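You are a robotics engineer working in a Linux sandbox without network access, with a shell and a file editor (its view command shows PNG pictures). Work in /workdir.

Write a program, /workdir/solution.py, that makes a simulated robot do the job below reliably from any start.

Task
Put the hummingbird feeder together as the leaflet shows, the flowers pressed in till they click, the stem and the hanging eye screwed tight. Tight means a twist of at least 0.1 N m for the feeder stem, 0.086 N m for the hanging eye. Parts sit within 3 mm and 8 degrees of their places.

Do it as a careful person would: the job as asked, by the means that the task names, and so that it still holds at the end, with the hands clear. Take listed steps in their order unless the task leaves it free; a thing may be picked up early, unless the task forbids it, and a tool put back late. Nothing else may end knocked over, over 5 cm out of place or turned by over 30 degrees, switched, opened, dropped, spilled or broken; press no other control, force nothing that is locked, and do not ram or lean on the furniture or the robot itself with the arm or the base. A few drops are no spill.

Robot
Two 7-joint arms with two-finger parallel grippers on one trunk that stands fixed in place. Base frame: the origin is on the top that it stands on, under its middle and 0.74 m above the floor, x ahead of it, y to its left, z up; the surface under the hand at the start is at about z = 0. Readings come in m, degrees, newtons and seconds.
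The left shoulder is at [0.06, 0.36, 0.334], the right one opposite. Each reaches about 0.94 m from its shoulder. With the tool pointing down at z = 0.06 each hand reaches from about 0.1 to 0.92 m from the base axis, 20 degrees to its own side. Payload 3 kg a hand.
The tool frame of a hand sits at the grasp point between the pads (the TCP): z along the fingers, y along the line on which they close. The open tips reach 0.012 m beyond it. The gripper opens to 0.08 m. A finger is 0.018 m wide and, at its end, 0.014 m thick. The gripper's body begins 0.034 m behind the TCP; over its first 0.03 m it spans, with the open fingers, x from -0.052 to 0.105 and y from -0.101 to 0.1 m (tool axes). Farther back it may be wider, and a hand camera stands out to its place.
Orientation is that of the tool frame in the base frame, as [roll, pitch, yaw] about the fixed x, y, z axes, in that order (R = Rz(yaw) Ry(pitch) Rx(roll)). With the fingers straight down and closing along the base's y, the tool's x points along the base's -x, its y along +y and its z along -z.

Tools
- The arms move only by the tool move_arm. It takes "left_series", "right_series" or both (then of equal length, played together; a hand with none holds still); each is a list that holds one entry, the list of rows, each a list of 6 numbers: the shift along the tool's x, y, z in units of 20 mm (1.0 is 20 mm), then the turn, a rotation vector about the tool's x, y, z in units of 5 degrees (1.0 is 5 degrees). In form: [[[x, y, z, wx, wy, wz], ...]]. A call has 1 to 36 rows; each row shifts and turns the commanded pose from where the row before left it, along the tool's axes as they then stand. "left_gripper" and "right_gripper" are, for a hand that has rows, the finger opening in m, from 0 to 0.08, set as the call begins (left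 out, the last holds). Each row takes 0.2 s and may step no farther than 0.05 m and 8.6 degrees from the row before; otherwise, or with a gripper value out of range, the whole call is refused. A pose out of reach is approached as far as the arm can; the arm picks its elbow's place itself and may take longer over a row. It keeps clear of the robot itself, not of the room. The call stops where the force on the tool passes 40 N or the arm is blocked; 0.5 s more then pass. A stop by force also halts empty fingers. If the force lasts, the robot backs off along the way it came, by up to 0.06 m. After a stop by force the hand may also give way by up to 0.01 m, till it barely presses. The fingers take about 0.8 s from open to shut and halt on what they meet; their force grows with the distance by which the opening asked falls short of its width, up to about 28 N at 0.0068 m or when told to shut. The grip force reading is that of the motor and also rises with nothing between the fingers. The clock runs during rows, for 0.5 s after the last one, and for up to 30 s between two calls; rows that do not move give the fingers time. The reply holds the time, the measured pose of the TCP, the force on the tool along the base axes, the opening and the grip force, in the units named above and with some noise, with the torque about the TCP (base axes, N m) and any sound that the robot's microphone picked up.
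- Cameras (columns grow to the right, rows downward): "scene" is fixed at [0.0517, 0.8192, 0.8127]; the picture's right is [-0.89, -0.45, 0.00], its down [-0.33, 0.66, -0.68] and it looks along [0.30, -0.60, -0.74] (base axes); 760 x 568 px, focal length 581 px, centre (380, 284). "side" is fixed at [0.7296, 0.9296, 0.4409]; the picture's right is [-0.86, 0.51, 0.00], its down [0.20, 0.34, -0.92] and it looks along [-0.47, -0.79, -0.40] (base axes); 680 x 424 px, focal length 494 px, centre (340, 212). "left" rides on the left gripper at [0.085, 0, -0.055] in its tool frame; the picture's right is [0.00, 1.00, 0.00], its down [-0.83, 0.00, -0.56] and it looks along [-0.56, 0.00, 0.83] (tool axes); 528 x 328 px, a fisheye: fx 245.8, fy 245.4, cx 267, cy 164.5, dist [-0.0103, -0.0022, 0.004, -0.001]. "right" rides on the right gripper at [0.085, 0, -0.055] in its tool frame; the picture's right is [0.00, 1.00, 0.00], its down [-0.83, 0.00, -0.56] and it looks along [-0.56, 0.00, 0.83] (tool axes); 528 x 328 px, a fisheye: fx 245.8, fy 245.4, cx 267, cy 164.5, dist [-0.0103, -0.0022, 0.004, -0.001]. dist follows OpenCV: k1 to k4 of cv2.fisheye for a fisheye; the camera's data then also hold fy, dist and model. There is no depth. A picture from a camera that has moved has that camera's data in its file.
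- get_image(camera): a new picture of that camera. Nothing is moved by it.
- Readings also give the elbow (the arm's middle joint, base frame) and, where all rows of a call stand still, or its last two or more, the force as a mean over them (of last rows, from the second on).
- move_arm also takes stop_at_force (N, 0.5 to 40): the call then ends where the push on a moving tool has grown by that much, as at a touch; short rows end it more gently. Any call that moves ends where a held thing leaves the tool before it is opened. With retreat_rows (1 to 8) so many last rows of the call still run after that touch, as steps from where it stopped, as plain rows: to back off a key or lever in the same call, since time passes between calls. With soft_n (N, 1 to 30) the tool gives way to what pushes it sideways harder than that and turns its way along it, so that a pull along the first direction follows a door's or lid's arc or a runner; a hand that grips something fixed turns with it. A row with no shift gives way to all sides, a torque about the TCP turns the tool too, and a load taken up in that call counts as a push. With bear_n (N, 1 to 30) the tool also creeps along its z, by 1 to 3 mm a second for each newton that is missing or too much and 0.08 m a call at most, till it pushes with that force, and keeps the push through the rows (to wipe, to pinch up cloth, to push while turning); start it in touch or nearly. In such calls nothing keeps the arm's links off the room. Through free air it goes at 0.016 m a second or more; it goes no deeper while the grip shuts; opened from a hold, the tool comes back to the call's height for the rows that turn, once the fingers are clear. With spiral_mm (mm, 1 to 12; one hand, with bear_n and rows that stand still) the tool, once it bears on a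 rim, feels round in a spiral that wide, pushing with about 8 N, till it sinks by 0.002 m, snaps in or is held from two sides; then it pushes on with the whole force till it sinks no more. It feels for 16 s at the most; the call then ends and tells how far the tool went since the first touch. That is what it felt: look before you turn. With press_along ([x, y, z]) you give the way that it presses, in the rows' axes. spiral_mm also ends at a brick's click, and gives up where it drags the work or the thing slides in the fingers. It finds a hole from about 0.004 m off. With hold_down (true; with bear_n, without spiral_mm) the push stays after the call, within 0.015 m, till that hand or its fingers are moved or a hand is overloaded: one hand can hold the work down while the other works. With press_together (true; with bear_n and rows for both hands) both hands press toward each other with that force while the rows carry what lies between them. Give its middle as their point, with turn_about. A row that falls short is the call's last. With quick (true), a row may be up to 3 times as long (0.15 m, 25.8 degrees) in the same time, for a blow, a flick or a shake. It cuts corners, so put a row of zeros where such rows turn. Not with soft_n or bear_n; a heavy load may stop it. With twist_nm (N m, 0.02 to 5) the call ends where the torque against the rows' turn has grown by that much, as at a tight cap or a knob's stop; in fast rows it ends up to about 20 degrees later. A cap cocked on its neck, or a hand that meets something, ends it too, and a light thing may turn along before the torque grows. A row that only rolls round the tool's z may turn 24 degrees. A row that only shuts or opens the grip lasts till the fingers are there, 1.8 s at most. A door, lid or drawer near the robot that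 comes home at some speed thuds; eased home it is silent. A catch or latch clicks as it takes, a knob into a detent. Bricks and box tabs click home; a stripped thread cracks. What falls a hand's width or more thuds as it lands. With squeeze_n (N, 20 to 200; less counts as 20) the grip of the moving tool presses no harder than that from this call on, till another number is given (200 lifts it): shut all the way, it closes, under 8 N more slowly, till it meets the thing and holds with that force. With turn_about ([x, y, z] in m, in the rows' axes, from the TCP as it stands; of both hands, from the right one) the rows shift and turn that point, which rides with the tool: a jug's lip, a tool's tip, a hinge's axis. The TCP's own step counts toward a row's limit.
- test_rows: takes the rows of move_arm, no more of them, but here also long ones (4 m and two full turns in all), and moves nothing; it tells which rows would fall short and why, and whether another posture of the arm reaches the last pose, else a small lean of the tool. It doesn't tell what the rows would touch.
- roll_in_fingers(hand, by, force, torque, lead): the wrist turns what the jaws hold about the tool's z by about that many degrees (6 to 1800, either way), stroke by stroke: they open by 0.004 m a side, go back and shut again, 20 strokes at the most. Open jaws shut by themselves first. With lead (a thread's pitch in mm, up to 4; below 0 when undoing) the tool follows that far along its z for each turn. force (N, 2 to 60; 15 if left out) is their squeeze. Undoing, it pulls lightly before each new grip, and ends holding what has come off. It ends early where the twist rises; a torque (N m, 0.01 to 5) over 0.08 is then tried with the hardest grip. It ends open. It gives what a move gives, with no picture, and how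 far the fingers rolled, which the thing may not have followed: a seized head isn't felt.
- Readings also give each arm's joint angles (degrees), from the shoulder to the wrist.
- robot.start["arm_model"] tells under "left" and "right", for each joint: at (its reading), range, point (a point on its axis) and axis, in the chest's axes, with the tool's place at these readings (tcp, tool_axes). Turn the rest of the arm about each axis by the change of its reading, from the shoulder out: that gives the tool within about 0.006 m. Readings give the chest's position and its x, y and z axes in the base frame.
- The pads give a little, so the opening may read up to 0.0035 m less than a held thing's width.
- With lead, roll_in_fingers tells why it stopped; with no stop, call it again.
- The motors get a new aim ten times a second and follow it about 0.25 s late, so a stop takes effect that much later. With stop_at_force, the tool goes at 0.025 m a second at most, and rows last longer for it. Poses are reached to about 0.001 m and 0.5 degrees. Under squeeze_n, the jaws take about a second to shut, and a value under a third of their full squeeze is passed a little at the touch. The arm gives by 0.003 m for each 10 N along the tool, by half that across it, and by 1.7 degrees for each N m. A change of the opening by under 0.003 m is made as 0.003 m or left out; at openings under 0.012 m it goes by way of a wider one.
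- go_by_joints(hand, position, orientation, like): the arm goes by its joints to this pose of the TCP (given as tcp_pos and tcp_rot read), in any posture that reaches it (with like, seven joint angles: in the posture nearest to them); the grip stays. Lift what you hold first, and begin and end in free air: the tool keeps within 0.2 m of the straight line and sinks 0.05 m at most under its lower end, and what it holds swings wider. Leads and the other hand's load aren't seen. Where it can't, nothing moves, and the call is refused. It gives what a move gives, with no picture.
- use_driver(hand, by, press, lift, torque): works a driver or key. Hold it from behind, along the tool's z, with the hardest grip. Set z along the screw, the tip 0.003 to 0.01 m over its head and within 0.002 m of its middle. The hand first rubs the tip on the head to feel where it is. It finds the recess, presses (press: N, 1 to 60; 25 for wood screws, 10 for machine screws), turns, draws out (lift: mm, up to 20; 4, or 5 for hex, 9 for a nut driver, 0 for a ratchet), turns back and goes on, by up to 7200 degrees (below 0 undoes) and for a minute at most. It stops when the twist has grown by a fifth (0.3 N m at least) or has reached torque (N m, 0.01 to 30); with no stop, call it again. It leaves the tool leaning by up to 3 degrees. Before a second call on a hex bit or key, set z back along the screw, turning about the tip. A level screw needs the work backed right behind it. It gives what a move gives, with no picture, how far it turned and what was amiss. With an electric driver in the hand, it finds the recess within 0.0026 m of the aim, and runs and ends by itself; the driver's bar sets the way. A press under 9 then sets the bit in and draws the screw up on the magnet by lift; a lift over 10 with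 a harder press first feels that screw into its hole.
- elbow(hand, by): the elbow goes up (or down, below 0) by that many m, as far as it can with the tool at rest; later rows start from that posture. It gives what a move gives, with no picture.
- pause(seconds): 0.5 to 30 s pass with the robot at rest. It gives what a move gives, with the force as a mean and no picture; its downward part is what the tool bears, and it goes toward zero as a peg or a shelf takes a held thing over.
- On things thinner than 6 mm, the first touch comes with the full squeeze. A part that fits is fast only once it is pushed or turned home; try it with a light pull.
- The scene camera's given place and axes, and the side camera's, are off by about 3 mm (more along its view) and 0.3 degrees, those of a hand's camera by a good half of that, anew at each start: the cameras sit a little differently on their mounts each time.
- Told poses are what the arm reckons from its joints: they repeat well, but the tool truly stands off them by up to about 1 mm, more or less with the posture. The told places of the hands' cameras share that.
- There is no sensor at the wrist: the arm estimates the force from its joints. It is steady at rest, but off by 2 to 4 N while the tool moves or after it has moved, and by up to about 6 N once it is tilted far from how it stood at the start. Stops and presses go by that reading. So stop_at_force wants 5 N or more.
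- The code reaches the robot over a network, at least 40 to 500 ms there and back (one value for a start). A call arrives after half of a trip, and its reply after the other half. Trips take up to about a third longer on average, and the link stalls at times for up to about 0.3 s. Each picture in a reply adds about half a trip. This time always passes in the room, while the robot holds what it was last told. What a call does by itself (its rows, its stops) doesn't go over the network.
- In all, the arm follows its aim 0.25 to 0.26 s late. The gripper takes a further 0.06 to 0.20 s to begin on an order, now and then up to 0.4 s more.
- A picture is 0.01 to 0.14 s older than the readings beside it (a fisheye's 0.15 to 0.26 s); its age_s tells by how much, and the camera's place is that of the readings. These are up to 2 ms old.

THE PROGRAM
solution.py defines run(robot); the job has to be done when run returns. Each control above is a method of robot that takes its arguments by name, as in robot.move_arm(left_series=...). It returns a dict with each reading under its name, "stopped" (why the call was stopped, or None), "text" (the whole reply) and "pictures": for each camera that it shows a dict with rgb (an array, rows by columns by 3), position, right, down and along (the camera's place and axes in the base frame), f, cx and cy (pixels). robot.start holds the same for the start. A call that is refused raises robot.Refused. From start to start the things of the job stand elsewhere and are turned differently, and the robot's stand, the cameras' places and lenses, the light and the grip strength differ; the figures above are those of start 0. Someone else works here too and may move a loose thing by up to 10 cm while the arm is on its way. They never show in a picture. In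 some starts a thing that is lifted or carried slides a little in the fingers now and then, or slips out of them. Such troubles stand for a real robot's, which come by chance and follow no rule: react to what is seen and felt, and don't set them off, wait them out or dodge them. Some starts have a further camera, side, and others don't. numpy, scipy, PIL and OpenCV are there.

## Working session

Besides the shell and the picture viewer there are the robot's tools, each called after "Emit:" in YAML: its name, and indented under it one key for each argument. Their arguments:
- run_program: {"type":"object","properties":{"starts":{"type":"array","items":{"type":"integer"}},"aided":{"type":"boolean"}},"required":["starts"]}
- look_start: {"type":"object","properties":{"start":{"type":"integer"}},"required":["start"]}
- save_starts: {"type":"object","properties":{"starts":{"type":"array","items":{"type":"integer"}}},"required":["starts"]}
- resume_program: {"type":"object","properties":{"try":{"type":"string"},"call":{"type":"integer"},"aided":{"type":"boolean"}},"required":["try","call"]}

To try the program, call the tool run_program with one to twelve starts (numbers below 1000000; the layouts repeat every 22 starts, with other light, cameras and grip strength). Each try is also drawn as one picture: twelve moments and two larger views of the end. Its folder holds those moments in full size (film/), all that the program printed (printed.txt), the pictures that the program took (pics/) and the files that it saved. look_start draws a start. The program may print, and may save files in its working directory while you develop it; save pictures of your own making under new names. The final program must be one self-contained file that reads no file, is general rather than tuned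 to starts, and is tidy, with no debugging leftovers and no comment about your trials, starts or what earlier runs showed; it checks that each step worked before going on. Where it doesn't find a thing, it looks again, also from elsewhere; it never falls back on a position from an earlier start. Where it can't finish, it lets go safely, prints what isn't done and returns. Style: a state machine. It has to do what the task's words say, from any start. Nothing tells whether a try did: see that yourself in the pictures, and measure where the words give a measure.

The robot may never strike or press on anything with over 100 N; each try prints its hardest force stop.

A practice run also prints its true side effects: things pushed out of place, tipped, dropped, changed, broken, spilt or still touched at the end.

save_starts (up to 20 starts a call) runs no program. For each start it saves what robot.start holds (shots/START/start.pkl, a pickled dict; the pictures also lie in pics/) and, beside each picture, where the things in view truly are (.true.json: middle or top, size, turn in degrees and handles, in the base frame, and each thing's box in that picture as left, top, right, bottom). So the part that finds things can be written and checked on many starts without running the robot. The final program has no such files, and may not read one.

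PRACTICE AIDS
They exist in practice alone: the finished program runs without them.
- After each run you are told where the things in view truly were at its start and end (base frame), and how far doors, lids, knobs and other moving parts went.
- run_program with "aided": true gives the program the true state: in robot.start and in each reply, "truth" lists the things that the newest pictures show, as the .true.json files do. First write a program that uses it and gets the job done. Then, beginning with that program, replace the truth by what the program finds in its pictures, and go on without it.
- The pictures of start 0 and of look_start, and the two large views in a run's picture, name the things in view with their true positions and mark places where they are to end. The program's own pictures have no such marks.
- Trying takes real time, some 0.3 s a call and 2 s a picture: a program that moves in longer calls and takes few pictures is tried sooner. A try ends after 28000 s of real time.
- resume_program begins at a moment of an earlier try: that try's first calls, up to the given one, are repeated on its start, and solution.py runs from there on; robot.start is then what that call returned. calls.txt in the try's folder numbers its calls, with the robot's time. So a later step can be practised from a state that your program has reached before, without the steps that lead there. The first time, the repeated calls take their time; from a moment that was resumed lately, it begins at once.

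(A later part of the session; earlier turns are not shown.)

View /workdir/tmp/m0.png

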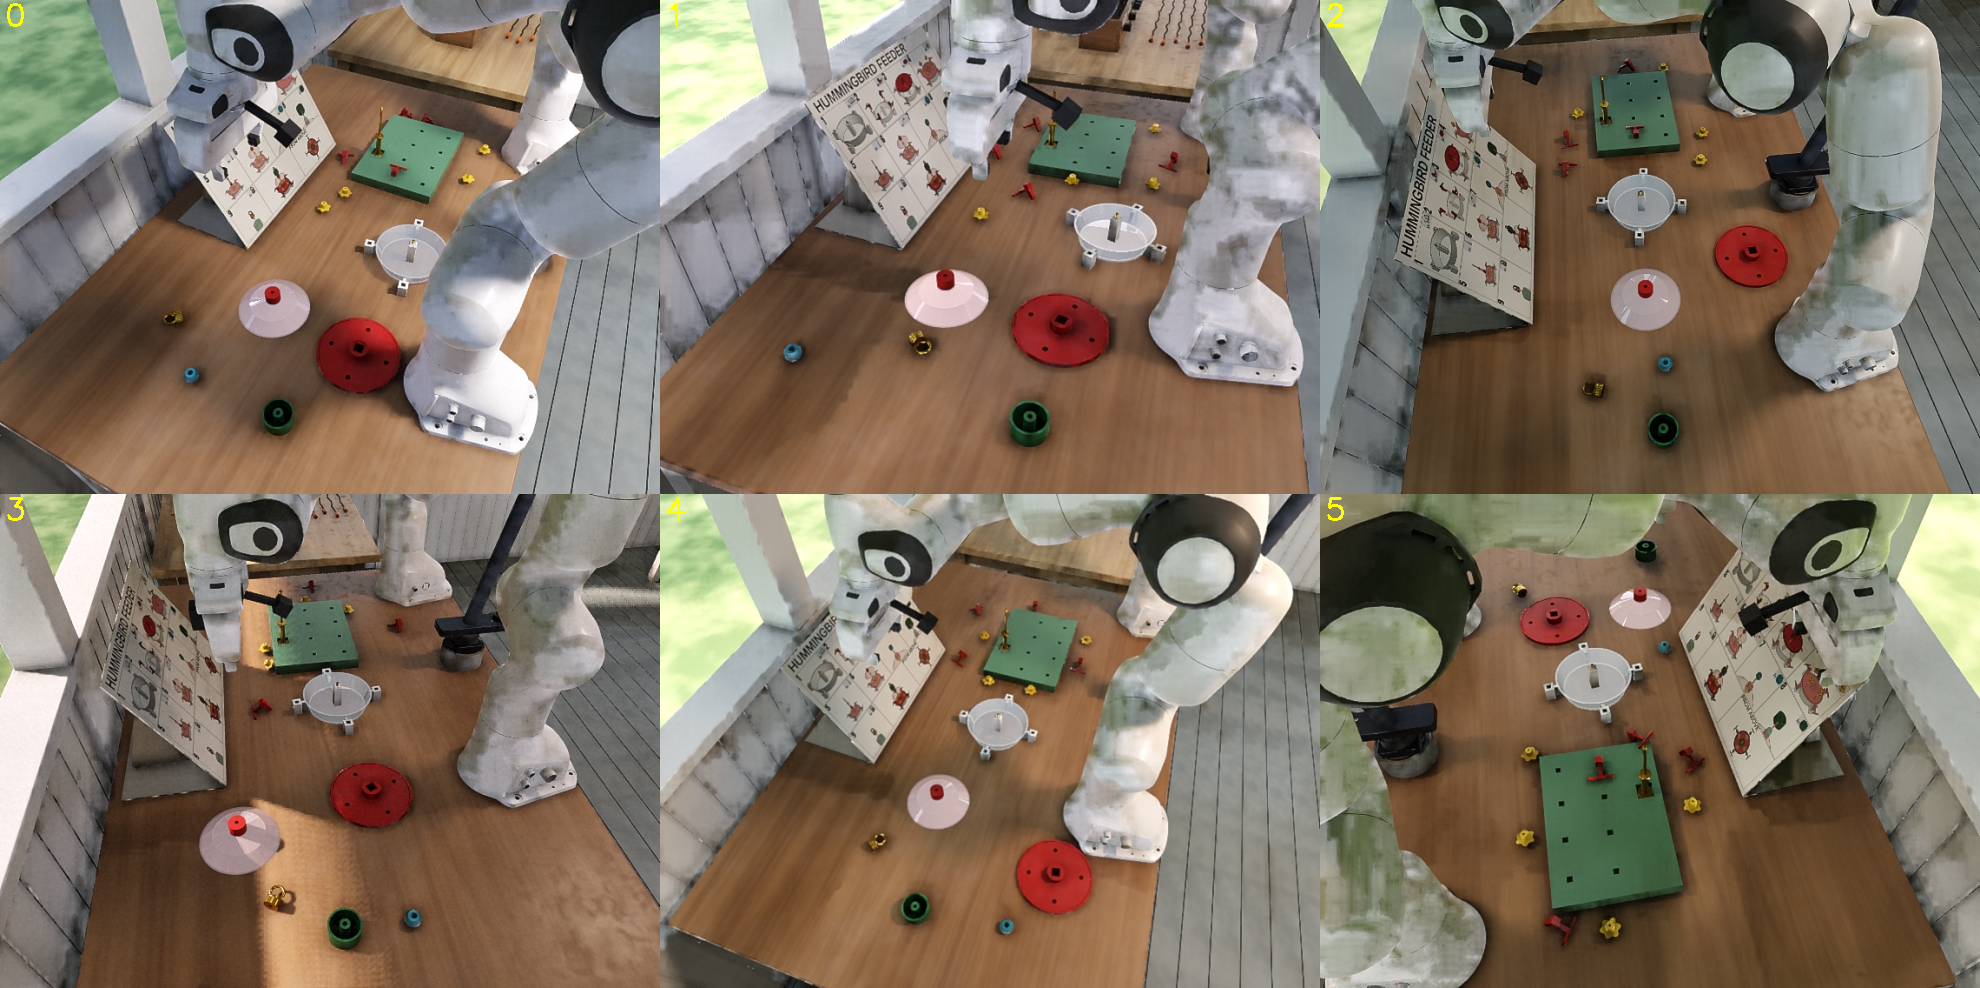

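```bash
cd /workdir; cat > tmp/tr.py <<'E'
import json,glob
for s in range(0,24):
    th={}
    for f in sorted(glob.glob(f'shots/{s}/pics/*.true.json')):
        for t in json.load(open(f))['things']:
            th[(t['name'],tuple(t['centre']))]=t
    print('---',s,len(th))
    by={}
    for k,t in sorted(th.items()):
        by.setdefault(t['name'],[]).append('(%.3f %.3f %.3f y%d t%d)'%(*t['centre'],t['yaw'],t['tilt']))
    print('; '.join(n.split()[-1]+' '+''.join(v) for n,v in by.items()))
E
python3 tmp/tr.py
```

```text
--- 0 16
moat (0.287 0.542 0.015 y-139 t0); bead (0.464 0.543 0.009 y73 t0); basin (0.214 0.117 0.032 y-170 t0); cover (0.220 0.371 0.011 y-176 t0); stem (0.408 -0.168 0.081 y-90 t0); flower (0.169 -0.317 0.012 y-168 t0)(0.176 -0.184 0.012 y155 t180)(0.424 -0.007 0.012 y-10 t0)(0.447 0.060 0.012 y130 t0); eye (0.567 0.463 0.012 y135 t91); leaflet (0.631 0.032 0.133 y-91 t0); perch (0.338 -0.113 0.026 y-90 t3)(0.342 -0.370 0.014 y53 t90)(0.408 -0.377 0.009 y-153 t36)(0.484 -0.134 0.009 y-71 t36); guard (0.411 0.348 0.024 y-76 t0)
--- 1 16
moat (0.261 0.612 0.015 y23 t0); bead (0.630 0.600 0.009 y-91 t0); basin (0.218 0.169 0.032 y160 t0); cover (0.262 0.422 0.011 y-103 t0); stem (0.408 -0.118 0.081 y-90 t0); flower (0.167 -0.036 0.012 y-15 t0)(0.188 -0.291 0.012 y-136 t0)(0.332 0.002 0.012 y172 t0)(0.477 0.180 0.012 y70 t0); eye (0.452 0.529 0.012 y-127 t91); leaflet (0.667 0.103 0.133 y-93 t0); perch (0.136 -0.143 0.009 y68 t36)(0.415 0.073 0.009 y-25 t36)(0.474 -0.225 0.009 y-43 t36)(0.529 -0.064 0.009 y-34 t36); guard (0.460 0.408 0.024 y-94 t0)
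--- 2 16
moat (0.363 0.490 0.015 y-167 t0); bead (0.343 0.372 0.009 y-159 t0); basin (0.347 0.003 0.032 y-99 t0); cover (0.131 0.155 0.011 y-86 t0); stem (0.408 -0.268 0.081 y-90 t0); flower (0.171 -0.212 0.012 y-86 t0)(0.192 -0.121 0.012 y140 t0)(0.235 -0.476 0.012 y117 t0)(0.477 -0.321 0.012 y42 t0); eye (0.478 0.404 0.012 y70 t91); leaflet (0.682 0.052 0.133 y-90 t0); perch (0.335 -0.499 0.009 y-25 t36)(0.338 -0.213 0.026 y-90 t3)(0.506 -0.230 0.009 y101 t36)(0.511 -0.135 0.009 y-99 t36); guard (0.363 0.229 0.024 y-61 t0)
--- 3 16
moat (0.409 0.634 0.015 y91 t0); bead (0.303 0.633 0.009 y-153 t0); basin (0.329 0.118 0.032 y5 t0); cover (0.312 0.381 0.011 y-158 t0); stem (0.425 -0.115 0.081 y-91 t0); flower (0.232 -0.256 0.012 y-46 t0)(0.342 -0.325 0.012 y-81 t0)(0.466 -0.039 0.014 y21 t49)(0.472 -0.109 0.012 y159 t0); eye (0.505 0.563 0.012 y-30 t91); leaflet (0.674 0.110 0.133 y-90 t0); perch (0.118 -0.160 0.009 y-86 t36)(0.316 -0.401 0.009 y-80 t36)(0.402 -0.345 0.014 y152 t157)(0.498 0.114 0.009 y7 t36); guard (0.557 0.440 0.024 y-86 t0)
--- 4 16
moat (0.351 0.674 0.015 y59 t0); bead (0.177 0.648 0.009 y-60 t0); basin (0.340 0.201 0.032 y-91 t0); cover (0.114 0.521 0.011 y-167 t0); stem (0.408 -0.068 0.081 y-90 t0); flower (0.195 -0.190 0.012 y-155 t0)(0.296 0.054 0.012 y-153 t0)(0.413 0.057 0.012 y-141 t0)(0.483 -0.111 0.012 y-125 t0); eye (0.484 0.570 0.012 y-27 t91); leaflet (0.675 0.182 0.133 y-92 t0); perch (0.192 -0.082 0.009 y88 t36)(0.376 -0.284 0.009 y108 t36)(0.515 -0.002 0.009 y67 t36)(0.542 -0.219 0.009 y-48 t36); guard (0.404 0.436 0.024 y-15 t0)
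--- 5 16
moat (0.533 0.511 0.015 y17 t0); bead (0.513 0.180 0.009 y-173 t0); basin (0.354 0.107 0.032 y-174 t0); cover (0.292 0.314 0.011 y91 t0); stem (0.408 -0.168 0.081 y-90 t0); flower (0.199 -0.212 0.012 y119 t0)(0.217 -0.045 0.012 y38 t0)(0.316 -0.385 0.012 y34 t0)(0.484 -0.203 0.012 y-74 t0); eye (0.218 0.427 0.012 y-153 t91); leaflet (0.660 0.017 0.133 y-87 t0); perch (0.240 -0.367 0.009 y-29 t36)(0.338 -0.113 0.026 y-90 t3)(0.417 -0.056 0.021 y-42 t14)(0.501 -0.105 0.009 y-59 t36); guard (0.486 0.324 0.024 y-95 t0)
--- 6 16
moat (0.210 0.561 0.015 y123 t0); bead (0.689 0.419 0.009 y174 t0); basin (0.292 0.135 0.032 y106 t0); cover (0.475 0.651 0.011 y29 t0); stem (0.408 -0.118 0.081 y-90 t0); flower (0.166 -0.074 0.012 y86 t0)(0.177 -0.191 0.012 y57 t0)(0.212 -0.077 0.012 y99 t123)(0.217 -0.117 0.012 y-42 t0); eye (0.493 0.273 0.012 y70 t91); leaflet (0.657 0.072 0.133 y-87 t0); perch (0.097 -0.208 0.009 y57 t36)(0.369 -0.290 0.025 y78 t10)(0.491 0.127 0.009 y127 t36)(0.528 -0.177 0.009 y-3 t36); guard (0.385 0.403 0.024 y-69 t0)
--- 7 16
moat (0.232 0.591 0.015 y17 t0); bead (0.548 0.528 0.009 y137 t0); basin (0.325 0.150 0.032 y-90 t0); cover (0.293 0.368 0.011 y81 t0); stem (0.445 -0.136 0.081 y-87 t0); flower (0.174 0.117 0.012 y-95 t0)(0.192 -0.201 0.012 y3 t0)(0.302 -0.143 0.030 y-87 t0)(0.436 -0.014 0.012 y-8 t0); eye (0.365 0.530 0.012 y175 t91); leaflet (0.674 0.110 0.133 y-90 t0); perch (0.153 -0.094 0.009 y162 t36)(0.153 0.049 0.009 y74 t36)(0.205 -0.298 0.009 y11 t36)(0.489 0.123 0.009 y-132 t36); guard (0.479 0.400 0.024 y-97 t0)
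--- 8 16
moat (0.245 0.425 0.015 y-8 t0); bead (0.337 0.410 0.009 y106 t0); basin (0.289 -0.047 0.032 y-94 t0); cover (0.119 0.193 0.011 y142 t0); stem (0.358 -0.318 0.081 y-90 t0); flower (0.121 -0.065 0.012 y-126 t0)(0.311 -0.516 0.012 y162 t0)(0.312 -0.191 0.012 y-179 t0)(0.397 -0.238 0.014 y-100 t52); eye (0.418 0.321 0.012 y-92 t91); leaflet (0.633 -0.100 0.133 y-90 t0); perch (0.023 -0.139 0.009 y58 t36)(0.090 -0.148 0.009 y160 t36)(0.477 -0.020 0.009 y20 t36)(0.503 -0.378 0.009 y-43 t36); guard (0.371 0.175 0.024 y-51 t0)
--- 9 16
moat (0.407 0.572 0.015 y-153 t0); bead (0.234 0.631 0.009 y-13 t0); basin (0.327 0.212 0.032 y-87 t0); cover (0.240 0.486 0.011 y105 t0); stem (0.408 -0.068 0.081 y-90 t0); flower (0.179 -0.243 0.012 y-114 t0)(0.220 -0.145 0.012 y-77 t35)(0.280 -0.266 0.012 y19 t0)(0.517 0.105 0.012 y-86 t0); eye (0.477 0.263 0.012 y133 t91); leaflet (0.656 0.172 0.133 y-89 t0); perch (0.121 0.161 0.009 y128 t36)(0.244 0.068 0.009 y1 t36)(0.482 0.029 0.009 y-41 t36)(0.531 -0.160 0.009 y-127 t36); guard (0.462 0.437 0.024 y-90 t0)
--- 10 16
moat (0.247 0.384 0.015 y-131 t0); bead (0.408 0.236 0.009 y-109 t0); block (0.369 -0.399 0.013 y-96 t0); basin (0.256 -0.116 0.032 y174 t0); cover (0.164 0.112 0.011 y93 t0); stem (0.446 -0.370 0.081 y-96 t0); flower (0.194 -0.368 0.012 y60 t0)(0.264 -0.266 0.012 y76 t0)(0.431 -0.101 0.012 y51 t0)(0.520 -0.109 0.012 y62 t0); eye (0.470 0.002 0.012 y-123 t91); perch (0.194 -0.465 0.009 y-138 t36)(0.204 -0.637 0.009 y-169 t36)(0.251 -0.555 0.009 y-168 t36)(0.529 -0.189 0.009 y-46 t36); guard (0.542 0.146 0.024 y90 t0)
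--- 11 16
moat (0.395 0.318 0.015 y160 t0); bead (0.418 -0.089 0.009 y71 t0); block (0.335 -0.505 0.013 y-90 t0); basin (0.258 -0.216 0.032 y2 t0); cover (0.182 0.037 0.011 y-46 t0); stem (0.408 -0.468 0.081 y-90 t0); flower (0.173 -0.543 0.012 y168 t0)(0.210 -0.592 0.012 y-83 t123)(0.344 -0.672 0.012 y102 t0)(0.482 -0.326 0.012 y-137 t0); eye (0.435 0.240 0.012 y50 t91); perch (0.239 -0.503 0.026 y-42 t3)(0.462 -0.216 0.009 y56 t36)(0.474 -0.422 0.009 y-125 t36)(0.559 -0.490 0.009 y47 t36); guard (0.428 0.072 0.024 y-83 t0)
--- 12 16
moat (0.310 0.169 0.015 y-127 t0); bead (0.471 0.235 0.009 y145 t0); basin (0.353 -0.250 0.032 y-2 t0); cover (0.213 -0.010 0.011 y29 t0); stem (0.408 -0.468 0.081 y-90 t0); flower (0.172 -0.636 0.012 y-114 t0)(0.223 -0.545 0.014 y-122 t52)(0.361 -0.112 0.012 y-118 t0)(0.502 -0.465 0.012 y73 t0); eye (0.422 0.177 0.012 y-166 t91); leaflet (0.657 -0.205 0.133 y-89 t0); perch (0.119 -0.461 0.009 y75 t36)(0.185 -0.377 0.009 y-54 t36)(0.295 -0.709 0.009 y-135 t36)(0.466 -0.508 0.014 y101 t90); guard (0.448 0.003 0.024 y-87 t0)
--- 13 16
moat (0.630 0.365 0.015 y176 t0); bead (0.343 0.517 0.009 y107 t0); basin (0.212 0.053 0.032 y75 t0); cover (0.284 0.280 0.011 y177 t0); stem (0.431 -0.241 0.081 y-86 t0); flower (0.196 -0.316 0.012 y113 t0)(0.397 -0.077 0.012 y-15 t0)(0.398 -0.022 0.012 y155 t0)(0.473 -0.436 0.012 y-81 t123); eye (0.566 0.267 0.012 y-88 t91); leaflet (0.677 0.012 0.133 y-88 t0); perch (0.315 -0.452 0.014 y157 t90)(0.449 0.026 0.009 y168 t36)(0.491 -0.282 0.014 y133 t90)(0.523 -0.191 0.009 y-54 t36); guard (0.452 0.242 0.024 y91 t0)
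--- 14 16
moat (0.376 0.150 0.015 y-111 t0); bead (0.406 0.063 0.009 y27 t0); block (0.459 -0.413 0.013 y-90 t0); basin (0.449 -0.106 0.032 y-2 t0); cover (0.169 0.123 0.011 y-14 t0); stem (0.531 -0.376 0.081 y-90 t0); flower (0.234 -0.573 0.012 y156 t0)(0.282 -0.176 0.012 y141 t0)(0.383 -0.254 0.012 y-37 t0)(0.581 -0.534 0.012 y-130 t123); eye (0.191 0.320 0.012 y0 t91); perch (0.112 -0.176 0.009 y100 t36)(0.185 -0.057 0.009 y-11 t36)(0.294 -0.296 0.009 y20 t36)(0.394 -0.601 0.014 y138 t157); guard (0.540 0.192 0.024 y11 t0)
--- 15 16
moat (0.327 0.635 0.015 y78 t0); bead (0.399 0.529 0.009 y-49 t0); basin (0.325 0.204 0.032 y-92 t0); cover (0.258 0.442 0.011 y-102 t0); stem (0.408 -0.068 0.081 y-90 t0); flower (0.183 -0.137 0.012 y-3 t0)(0.206 -0.252 0.012 y156 t0)(0.216 0.000 0.012 y111 t0)(0.334 0.055 0.012 y-137 t0); eye (0.527 0.295 0.012 y79 t91); leaflet (0.666 0.174 0.133 y-90 t0); perch (0.131 0.133 0.009 y-62 t36)(0.289 -0.314 0.009 y-85 t36)(0.480 0.110 0.009 y-76 t36)(0.512 -0.036 0.009 y52 t36); guard (0.666 0.556 0.024 y-27 t0)
--- 16 16
moat (0.219 0.585 0.015 y-153 t0); bead (0.410 0.573 0.009 y55 t0); basin (0.290 0.186 0.032 y179 t0); cover (0.216 0.419 0.011 y76 t0); stem (0.408 -0.068 0.081 y-90 t0); flower (0.201 -0.078 0.012 y58 t0)(0.407 0.096 0.012 y-64 t123)(0.456 -0.019 0.012 y28 t0)(0.487 0.102 0.012 y117 t0); eye (0.364 0.491 0.012 y28 t91); leaflet (0.661 0.101 0.133 y-86 t0); perch (0.073 -0.203 0.009 y88 t36)(0.173 -0.182 0.009 y-62 t36)(0.435 -0.215 0.025 y118 t5)(0.556 -0.169 0.009 y-34 t36); guard (0.565 0.416 0.024 y-85 t0)
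--- 17 16
moat (0.354 0.438 0.015 y15 t0); bead (0.258 0.594 0.009 y122 t0); basin (0.342 0.072 0.032 y-91 t0); cover (0.365 0.300 0.011 y-173 t0); stem (0.408 -0.168 0.081 y-90 t0); flower (0.200 -0.049 0.012 y-62 t0)(0.214 -0.128 0.012 y-39 t0)(0.232 -0.372 0.012 y-136 t0)(0.452 -0.244 0.012 y93 t0); eye (0.282 0.497 0.012 y-121 t91); leaflet (0.654 0.032 0.133 y-94 t0); perch (0.338 -0.317 0.026 y-90 t3)(0.350 -0.438 0.009 y-73 t36)(0.477 -0.026 0.009 y160 t36)(0.492 -0.195 0.009 y-88 t36); guard (0.596 0.379 0.024 y82 t0)
--- 18 16
moat (0.294 0.236 0.015 y20 t0); bead (0.516 0.217 0.009 y24 t0); basin (0.335 -0.224 0.032 y-92 t0); cover (0.217 0.064 0.011 y43 t0); stem (0.416 -0.473 0.081 y-92 t0); flower (0.190 -0.255 0.012 y106 t0)(0.214 -0.463 0.012 y-77 t0)(0.458 -0.578 0.012 y-11 t0)(0.504 -0.469 0.012 y-154 t0); eye (0.433 -0.082 0.012 y-163 t91); leaflet (0.668 -0.215 0.133 y-89 t0); perch (0.112 -0.630 0.009 y27 t36)(0.325 -0.727 0.009 y-61 t36)(0.499 -0.376 0.009 y167 t36)(0.534 -0.151 0.009 y32 t36); guard (0.430 0.043 0.024 y-105 t0)
--- 19 16
moat (0.312 0.484 0.015 y-74 t0); bead (0.386 0.208 0.009 y-16 t0); basin (0.347 0.038 0.032 y-89 t0); cover (0.289 0.337 0.011 y-75 t0); stem (0.405 -0.205 0.081 y-90 t0); flower (0.196 -0.261 0.012 y25 t0)(0.456 -0.135 0.012 y-77 t123)(0.473 -0.238 0.012 y-118 t0)(0.540 -0.064 0.012 y-48 t0); eye (0.388 0.483 0.012 y-72 t91); leaflet (0.679 -0.044 0.133 y-89 t0); perch (0.096 -0.198 0.009 y179 t36)(0.115 -0.078 0.009 y-56 t36)(0.186 -0.437 0.009 y-159 t36)(0.419 -0.442 0.009 y-64 t36); guard (0.510 0.316 0.024 y-100 t0)
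--- 20 16
moat (0.452 0.602 0.015 y-139 t0); bead (0.499 0.498 0.009 y-133 t0); basin (0.170 0.174 0.032 y84 t0); cover (0.335 0.430 0.011 y-3 t0); stem (0.432 -0.070 0.081 y-90 t0); flower (0.176 -0.004 0.012 y37 t0)(0.294 -0.303 0.012 y54 t0)(0.427 0.048 0.012 y-53 t0)(0.474 -0.131 0.012 y156 t0); eye (0.469 0.722 0.012 y-33 t91); leaflet (0.661 0.137 0.133 y-94 t0); perch (0.135 -0.222 0.009 y55 t36)(0.180 -0.158 0.009 y-134 t36)(0.362 -0.083 0.026 y-90 t3)(0.512 0.001 0.009 y-62 t36); guard (0.446 0.196 0.024 y14 t0)
--- 21 16
moat (0.119 0.642 0.015 y-126 t0); bead (0.353 0.445 0.009 y-156 t0); basin (0.369 0.215 0.032 y159 t0); cover (0.220 0.468 0.011 y-104 t0); stem (0.443 -0.068 0.081 y-90 t0); flower (0.175 0.195 0.012 y94 t0)(0.299 -0.304 0.012 y-55 t0)(0.413 0.068 0.012 y179 t123)(0.504 -0.009 0.012 y172 t0); eye (0.327 0.618 0.012 y-110 t91); leaflet (0.676 0.204 0.133 y-91 t0); perch (0.117 -0.184 0.009 y98 t36)(0.146 0.084 0.009 y-11 t36)(0.185 -0.057 0.009 y172 t36)(0.464 -0.314 0.009 y35 t36); guard (0.594 0.571 0.024 y-7 t0)
--- 22 16
moat (0.287 0.542 0.015 y-139 t0); bead (0.464 0.543 0.009 y73 t0); basin (0.214 0.117 0.032 y-170 t0); cover (0.220 0.371 0.011 y-176 t0); stem (0.408 -0.168 0.081 y-90 t0); flower (0.169 -0.317 0.012 y-168 t0)(0.176 -0.184 0.012 y155 t180)(0.424 -0.007 0.012 y-10 t0)(0.447 0.060 0.012 y130 t0); eye (0.567 0.463 0.012 y135 t91); leaflet (0.631 0.031 0.133 y-91 t0); perch (0.338 -0.113 0.026 y-90 t3)(0.342 -0.370 0.014 y53 t90)(0.408 -0.378 0.009 y-153 t36)(0.484 -0.134 0.009 y-71 t36); guard (0.411 0.348 0.024 y-76 t0)
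--- 23 16
moat (0.261 0.612 0.015 y23 t0); bead (0.630 0.600 0.009 y-91 t0); basin (0.219 0.169 0.032 y160 t0); cover (0.262 0.422 0.011 y-103 t0); stem (0.408 -0.118 0.081 y-90 t0); flower (0.167 -0.036 0.012 y-15 t0)(0.188 -0.291 0.012 y-136 t0)(0.332 0.002 0.012 y172 t0)(0.477 0.180 0.012 y70 t0); eye (0.452 0.529 0.012 y-127 t91); leaflet (0.667 0.103 0.133 y-93 t0); perch (0.136 -0.143 0.009 y68 t36)(0.415 0.073 0.009 y-25 t36)(0.474 -0.225 0.009 y-43 t36)(0.529 -0.064 0.009 y-34 t36); guard (0.460 0.408 0.024 y-94 t0)
```

View /workdir/tmp/m1.png

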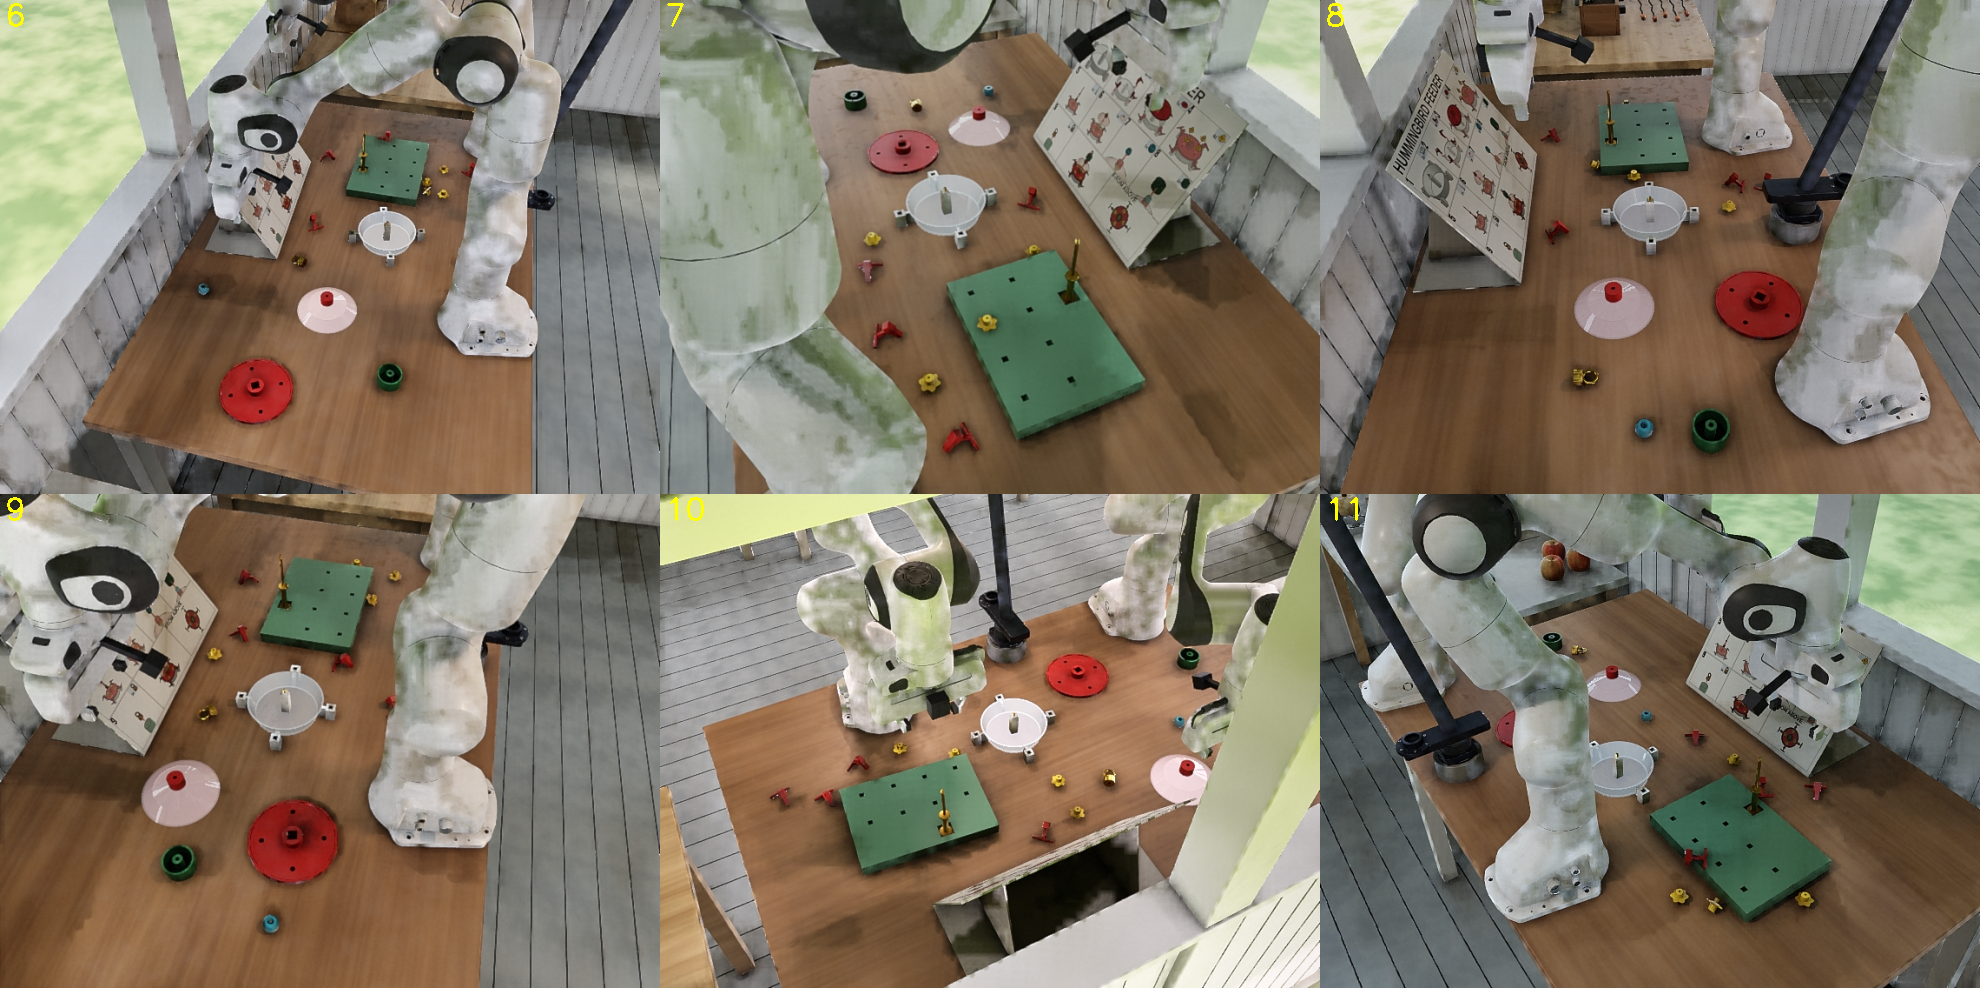

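View /workdir/tmp/m2.png

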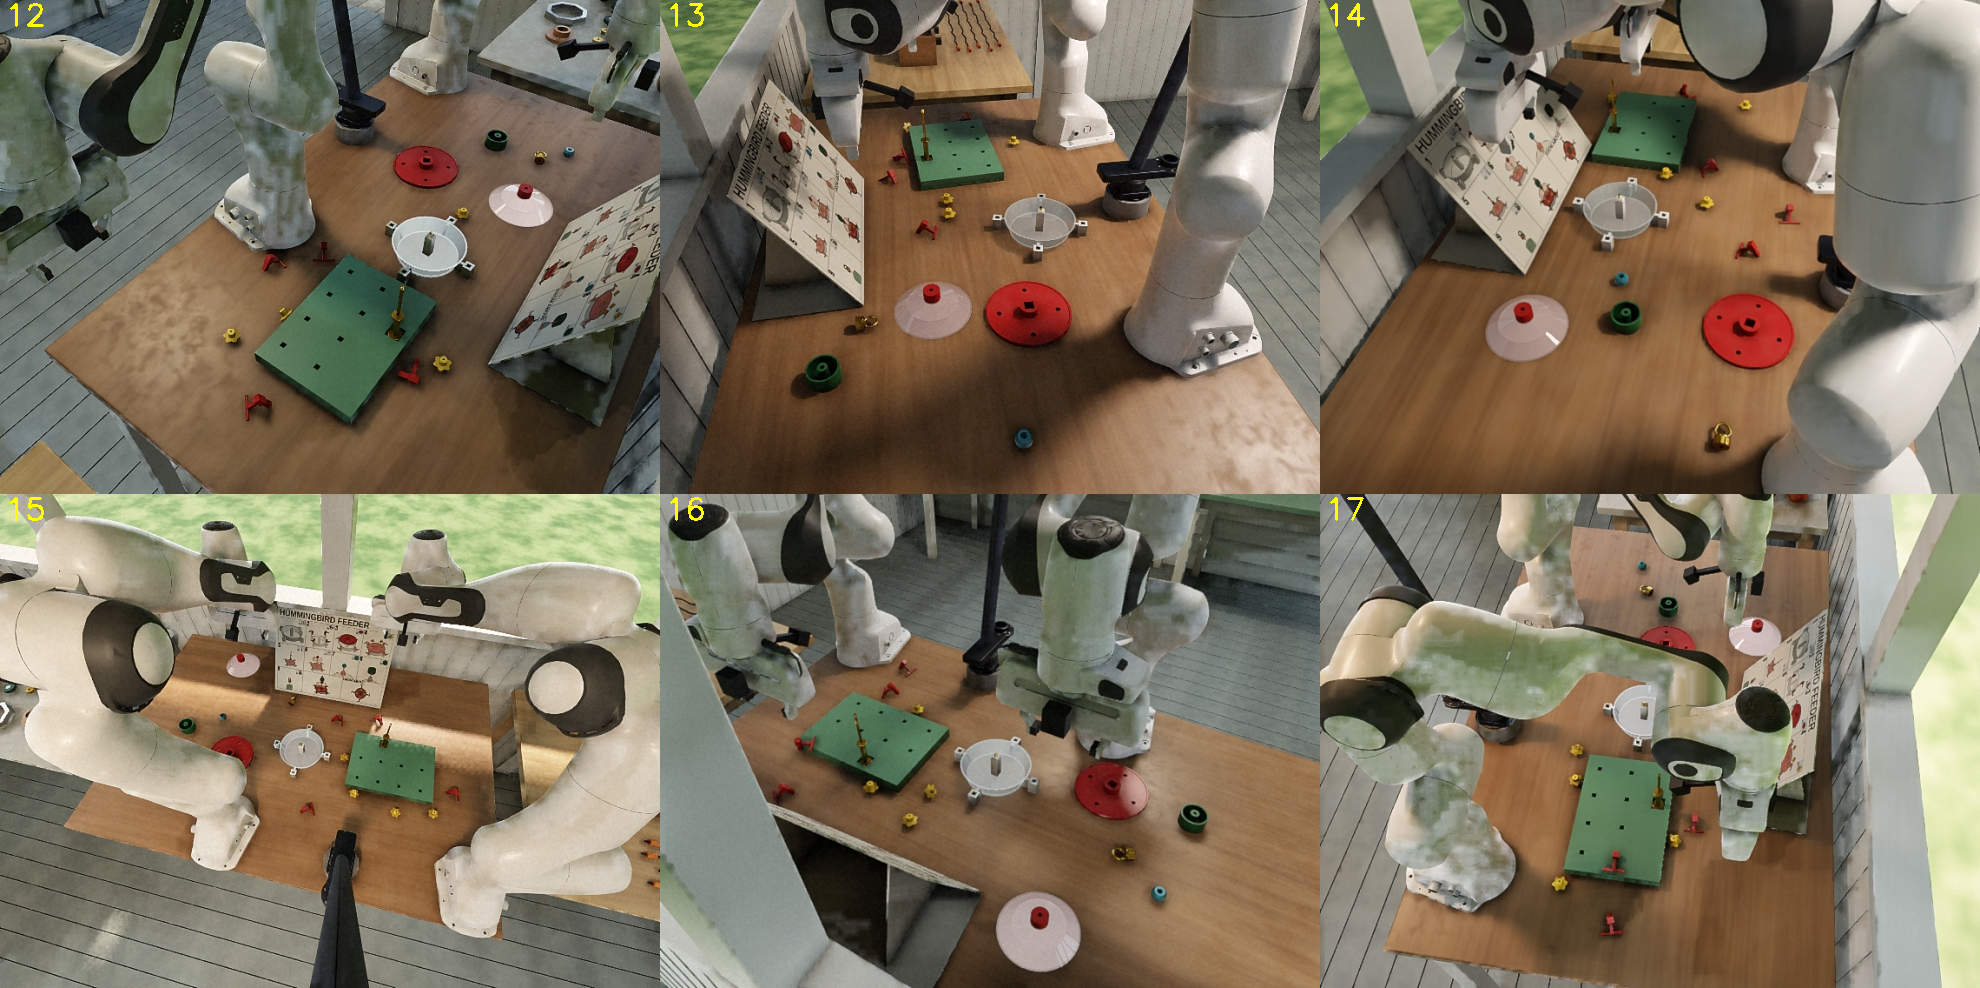

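```bash
cd /workdir; cat > solution.py <<'E'
import numpy as np, time, pickle
from scipy.spatial.transform import Rotation as Rot
from PIL import Image

def rpy(a): return Rot.from_euler('xyz',a,degrees=True).as_matrix()
CAM_P=np.array([0.085,0,-0.055]); 
CAM_R=np.array([[0,1,0],[-0.826,0,-0.564],[-0.564,0,0.826]]).T
class B:
    def __init__(s,robot):
        s.r=robot; s.last=robot.start; s.n=0
    def pose(s,h): return np.array(s.last[h+'_tcp_pos']),rpy(s.last[h+'_tcp_rot'])
    def go(s,h,p,R,**kw):
        p0,R0=s.pose(h)
        rv=Rot.from_matrix(R0.T@R).as_rotvec()
        n=int(max(np.linalg.norm(p-p0)/0.04,np.degrees(np.linalg.norm(rv))/8,1))+1
        rows=[];Rc=R0
        for i in range(n):
            rows.append(list(Rc.T@(p-p0)/n/0.02)+list(np.degrees(rv)/n/5))
            Rc=Rc@Rot.from_rotvec(rv/n).as_matrix()
        t=time.time()
        s.last=s.r.move_arm(**{h+'_series':[rows]},**kw)
        p1,R1=s.pose(h)
        print('go',h,p.round(4),'err mm',((p1-p)*1000).round(1),np.degrees(Rot.from_matrix(R1.T@R).magnitude()).round(2),s.last['stopped'],list(s.last['pictures']),round(time.time()-t,2),s.last['t'])
    def snap(s,h,name):
        t=time.time()
        r=s.r.get_image(camera=h)
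        if s.n==0: print({k:v for k,v in r.items() if k!='pictures'})
        s.n+=1
        pickle.dump(r['pictures'][h],open(name+'.pkl','wb'))
        print('snap',round(time.time()-t,2))
def run(robot):
    b=B(robot)
    T=robot.start['truth']
    if isinstance(T,dict): T=T['things']
    lf=[t for t in T if t['name']=='leaflet'][0]
    c=np.array(lf['centre'])
    n=np.array([-0.81,0,0.585]); up=np.array([0.585,0,0.81])
    R=rpy([180,0,180]); R=Rot.from_rotvec([0,-np.radians(20),0]).as_matrix()@R
    b.go('right',np.array([0.4,-0.3,0.35]),rpy([180,0,180]))
    print(b.last['text'])
    al=R@CAM_R[:,2]; print(al)
    b.go('left',c+n*0.24-R@CAM_P,R); b.snap('left','leaf_all')
    for i,v in enumerate((0.09,0.0,-0.085)):
        for j,u in enumerate((0.15,0.05,-0.05,-0.15)):
            cp=c+up*v+np.array([0,u,0])+n*0.135
            b.go('left',cp-R@CAM_P,R); b.snap('left',f'leaf_{i}{j}')
E
```

```text
(no output)
```

Emit:
run_program:
  starts: [4]
  aided: true

```text
start 4: the program ran to its end; ended at 30 s after 27 calls; force stops 0; side effects: none; picture: runs/003_start4/film.png
truly, at the start (base frame, m): feeder basin middle [0.34, 0.201, 0.032], turned -91.0 degrees; feeder cover middle [0.114, 0.521, 0.011], turned -167.0 degrees; perch middle [0.515, -0.002, 0.009], turned 67.0 degrees; perch middle [0.376, -0.284, 0.009], turned 108.0 degrees; perch middle [0.542, -0.219, 0.009], turned -48.0 degrees; perch middle [0.192, -0.082, 0.009], turned 88.0 degrees; rain guard middle [0.404, 0.436, 0.024], turned -15.0 degrees; bead middle [0.177, 0.648, 0.009], turned -60.0 degrees; ant moat middle [0.351, 0.674, 0.015], turned 59.0 degrees; feeding flower middle [0.195, -0.19, 0.012], turned -155.0 degrees; feeding flower middle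 [0.296, 0.054, 0.012], turned -153.0 degrees; feeding flower middle [0.413, 0.057, 0.012], turned -141.0 degrees; feeding flower middle [0.483, -0.111, 0.012], turned -125.0 degrees; feeder stem middle [0.408, -0.068, 0.081], turned -90.0 degrees; hanging eye middle [0.484, 0.57, 0.012], turned -27.0 degrees; leaflet middle [0.675, 0.182, 0.133], turned -92.0 degrees
truly, at the end (base frame, m): feeder basin middle [0.34, 0.201, 0.032], turned -91.0 degrees; feeder cover middle [0.114, 0.521, 0.011], turned -167.0 degrees; perch middle [0.515, -0.002, 0.009], turned 67.0 degrees; perch middle [0.376, -0.284, 0.009], turned 108.0 degrees; perch middle [0.542, -0.219, 0.009], turned -48.0 degrees; perch middle [0.192, -0.082, 0.009], turned 88.0 degrees; rain guard middle [0.404, 0.436, 0.024], turned -15.0 degrees; bead middle [0.177, 0.648, 0.009], turned -60.0 degrees; ant moat middle [0.351, 0.674, 0.015], turned 59.0 degrees; feeding flower middle [0.195, -0.19, 0.012], turned -155.0 degrees; feeding flower middle [0.296, 0.054, 0.012], turned -153.0 degrees; feeding flower middle [0.413, 0.057, 0.012], turned -141.0 degrees; feeding flower middle [0.483, -0.111, 0.012], turned -125.0 degrees; feeder stem middle [0.408, -0.068, 0.081], turned -90.0 degrees; hanging eye middle [0.484, 0.57, 0.012], turned -27.0 degrees; leaflet middle [0.689, 0.178, 0.133], turned -92.0 degrees
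 36, 'foot_top_z': [-0.017, 0.035]}, {'name': 'rain guard', 'centre': [0.404, 0.436, 0.024], 'size': [0.14, 0.14, 0.048], 'yaw': -15.0, 'tilt': 0, 'foot_top_z': [0.0, 0.048]}, {'name': 'bead', 'centre': [0.177, 0.648, 0.009], 'size': [0.025, 0.025, 0.018], 'yaw': -60.0, 'tilt': 0, 'foot_top_z': [0.0, 0.018]}, {'name': 'ant moat', 'centre': [0.351, 0.674, 0.015], 'size': [0.052, 0.049, 0.03], 'yaw': 59.0, 'tilt': 0, 'foot_top_z': [0.0, 0.03]}, {'name': 'feeding flower', 'centre': [0.195, -0.19, 0.012], 'size': [0.03, 0.03, 0.024], 'yaw': -155.0, 'tilt': 0, 'foot_top_z': [0.0, 0.024]}, {'name': 'feeding flower', 'centre': [0.296, 0.054, 0.012], 'size': [0.03, 0.03, 0.024], 'yaw': -153.0, 'tilt': 0, 'foot_top_z': [0.0, 0.024]}, {'name': 'feeding flower', 'centre': [0.413, 0.057, 0.012], 'size': [0.03, 0.03, 0.024], 'yaw': -141.0, 'tilt': 0, 'foot_top_z': [0.0, 0.024]}, {'name': 'feeding flower', 'centre': [0.483, -0.111, 0.012], 'size': [0.03, 0.03, 0.024], 'yaw': -125.0, 'tilt': 0, 'foot_top_z': [0.0, 0.024]}, {'name': 'feeder stem', 'centre': [0.408, -0.068, 0.081], 'size': [0.026, 0.026, 0.15], 'yaw': -90.0, 'tilt': 0, 'foot_top_z': [0.006, 0.156]}, {'name': 'hanging eye', 'centre': [0.484, 0.57, 0.012], 'size': [0.03, 0.024, 0.039], 'yaw': -27.0, 'tilt': 91, 'foot_top_z': [0.0, 0.024]}, {'name': 'leaflet', 'centre': [0.675, 0.182, 0.133], 'size': [0.42, 0.193, 0.265], 'yaw': -92.0, 'tilt': 0, 'foot_top_z': [0.0, 0.265]}]}
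snap 0.83
go left [0.717  0.332  0.2623] err mm [ 0.4 -0.2 -0.7] 0.41 None [] 1.08 6.5
snap 0.78
go left [0.717  0.232  0.2623] err mm [ 0.  -0.5  0. ] 0.27 None [] 0.92 8.6
snap 0.68
go left [0.717  0.132  0.2623] err mm [ 0.7 -0.6 -1.1] 0.49 None [] 0.93 10.5
snap 0.64
go left [0.717  0.032  0.2623] err mm [0.5 0.8 1. ] 0.15 None [] 0.8 12.3
snap 0.72
go left [0.6643 0.332  0.1894] err mm [-0.8 -0.4 -1.7] 0.3 None [] 1.34 15.2
snap 0.79
go left [0.6643 0.232  0.1894] err mm [ 0.5  0.3 -0.6] 0.32 None [] 0.77 17.0
snap 0.75
go left [0.6643 0.132  0.1894] err mm [-0.3 -0.9  0.2] 0.23 None [] 0.97 18.8
snap 0.8
go left [0.6643 0.032  0.1894] err mm [-0.7  0.6  0.1] 0.28 None [] 0.86 20.7
snap 0.87
go left [0.6146 0.332  0.1205] err mm [ 0.7 -0.3 -1.2] 0.16 None [] 1.25 23.5
snap 0.79
go left [0.6146 0.232  0.1205] err mm [-0.  -0.8 -0. ] 0.14 None [] 0.8 25.4
snap 0.62
go left [0.6146 0.132  0.1205] err mm [0.9 1.2 0.4] 0.22 None [] 0.77 27.2
snap 0.63
go left [0.6146 0.032  0.1205] err mm [-0.4 -1.  -0.5] 0.32 None [] 0.78 29.1
snap 0.8
```

```bash
cd /workdir; ls runs/003_start4 runs/003_start4/*/; head -c 900 runs/003_start4/printed.txt; head -5 runs/003_start4/calls.txt; cat > tmp/leaf.py <<'E'
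import pickle,numpy as np,cv2,glob
from PIL import Image
d=[x for x in glob.glob('runs/003_start4/**/leaf_all.pkl',recursive=True)][0][:-12]
rows=[]
for i in range(3):
    r=[]
    for j in range(4):
        p=pickle.load(open(d+f'leaf_{i}{j}.pkl','rb'))
        im=p['rgb'][::-1,::-1]
        r.append(cv2.resize(im[20:-20,110:-110],None,fx=1.6,fy=1.6,interpolation=cv2.INTER_CUBIC))
    rows.append(np.hstack(r))
Image.fromarray(np.vstack(rows)).save('tmp/leaf.png')
E
python3 tmp/leaf.py
```

```text
runs/003_start4:
calls.txt
film
film.png
leaf_00.pkl
leaf_01.pkl
leaf_02.pkl
leaf_03.pkl
leaf_10.pkl
leaf_11.pkl
leaf_12.pkl
leaf_13.pkl
leaf_20.pkl
leaf_21.pkl
leaf_22.pkl
leaf_23.pkl
leaf_all.pkl
pics
printed.txt
solution.py

runs/003_start4/film/:
00_0s.png
01_6s.png
02_6s.png
03_12s.png
04_12s.png
05_17s.png
06_17s.png
07_23s.png
08_23s.png
09_29s.png
10_29s.png
11_30s.png

runs/003_start4/pics/:
000_left.json
000_left.png
000_right.json
000_right.png
000_scene.json
000_scene.png
000_side.json
000_side.png
003_left.json
003_left.png
006_left.json
006_left.png
008_left.json
008_left.png
010_left.json
010_left.png
013_left.json
013_left.png
015_left.json
015_left.png
017_left.json
017_left.png
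020_left.json
020_left.png
022_left.json
022_left.png
025_left.json
025_left.png
027_left.json
027_left.png
029_left.json
029_left.png
032_left.json
032_left.png
go right [ 0.4  -0.3   0.35] err mm [-0.5 -0.4  0.2] 0.25 None [] 2.14 2.1
t: 2.1
left_tcp_pos: [0.5279, 0.3191, 0.3359]
left_tcp_rot: [180.0, 0.0, -180.0]
left_ft_force: [0.7, -0.8, 1.1]
left_wrist_torque: [0.07, 0.11, 0.04]
left_finger_gap: 0.0801
left_gripper_force: 0.0
left_joint angles: [0.7, -13.4, 4.1, 132.9, 1.1, 60.5, 4.1]
left_elbow: [0.0659, 0.354, 0.661]
right_tcp_pos: [0.3995, -0.3004, 0.3502]
right_tcp_rot: [179.9, 0.2, -179.9]
right_ft_force: [1.4, -0.7, -1.0]
right_wrist_torque: [0.09, 0.15, -0.11]
right_finger_gap: 0.0801
right_gripper_force: 0.1
right_joint angles: [10.6, -37.9, -0.6, 151.4, -0.3, 66.3, 10.2]
right_elbow: [-0.0669, -0.3841, 0.634]
right joints allow a turn about the tool's z of: [160.0, -270.0]
chest position: [0.0001, 0.0, 0.3341]
chest axes: [[1.0, 0.0, 0.0], [0.0, 1.0, 0.0], [0.0, 0.0, 1.0]]
[ 8.12495277e-01  3.20857461e-17 -5.83286744e-01]
go left [1 2.1 s move_arm
2 4.0 s move_arm
3 4.3 s get_image
4 6.5 s move_arm
5 7.0 s get_image
```

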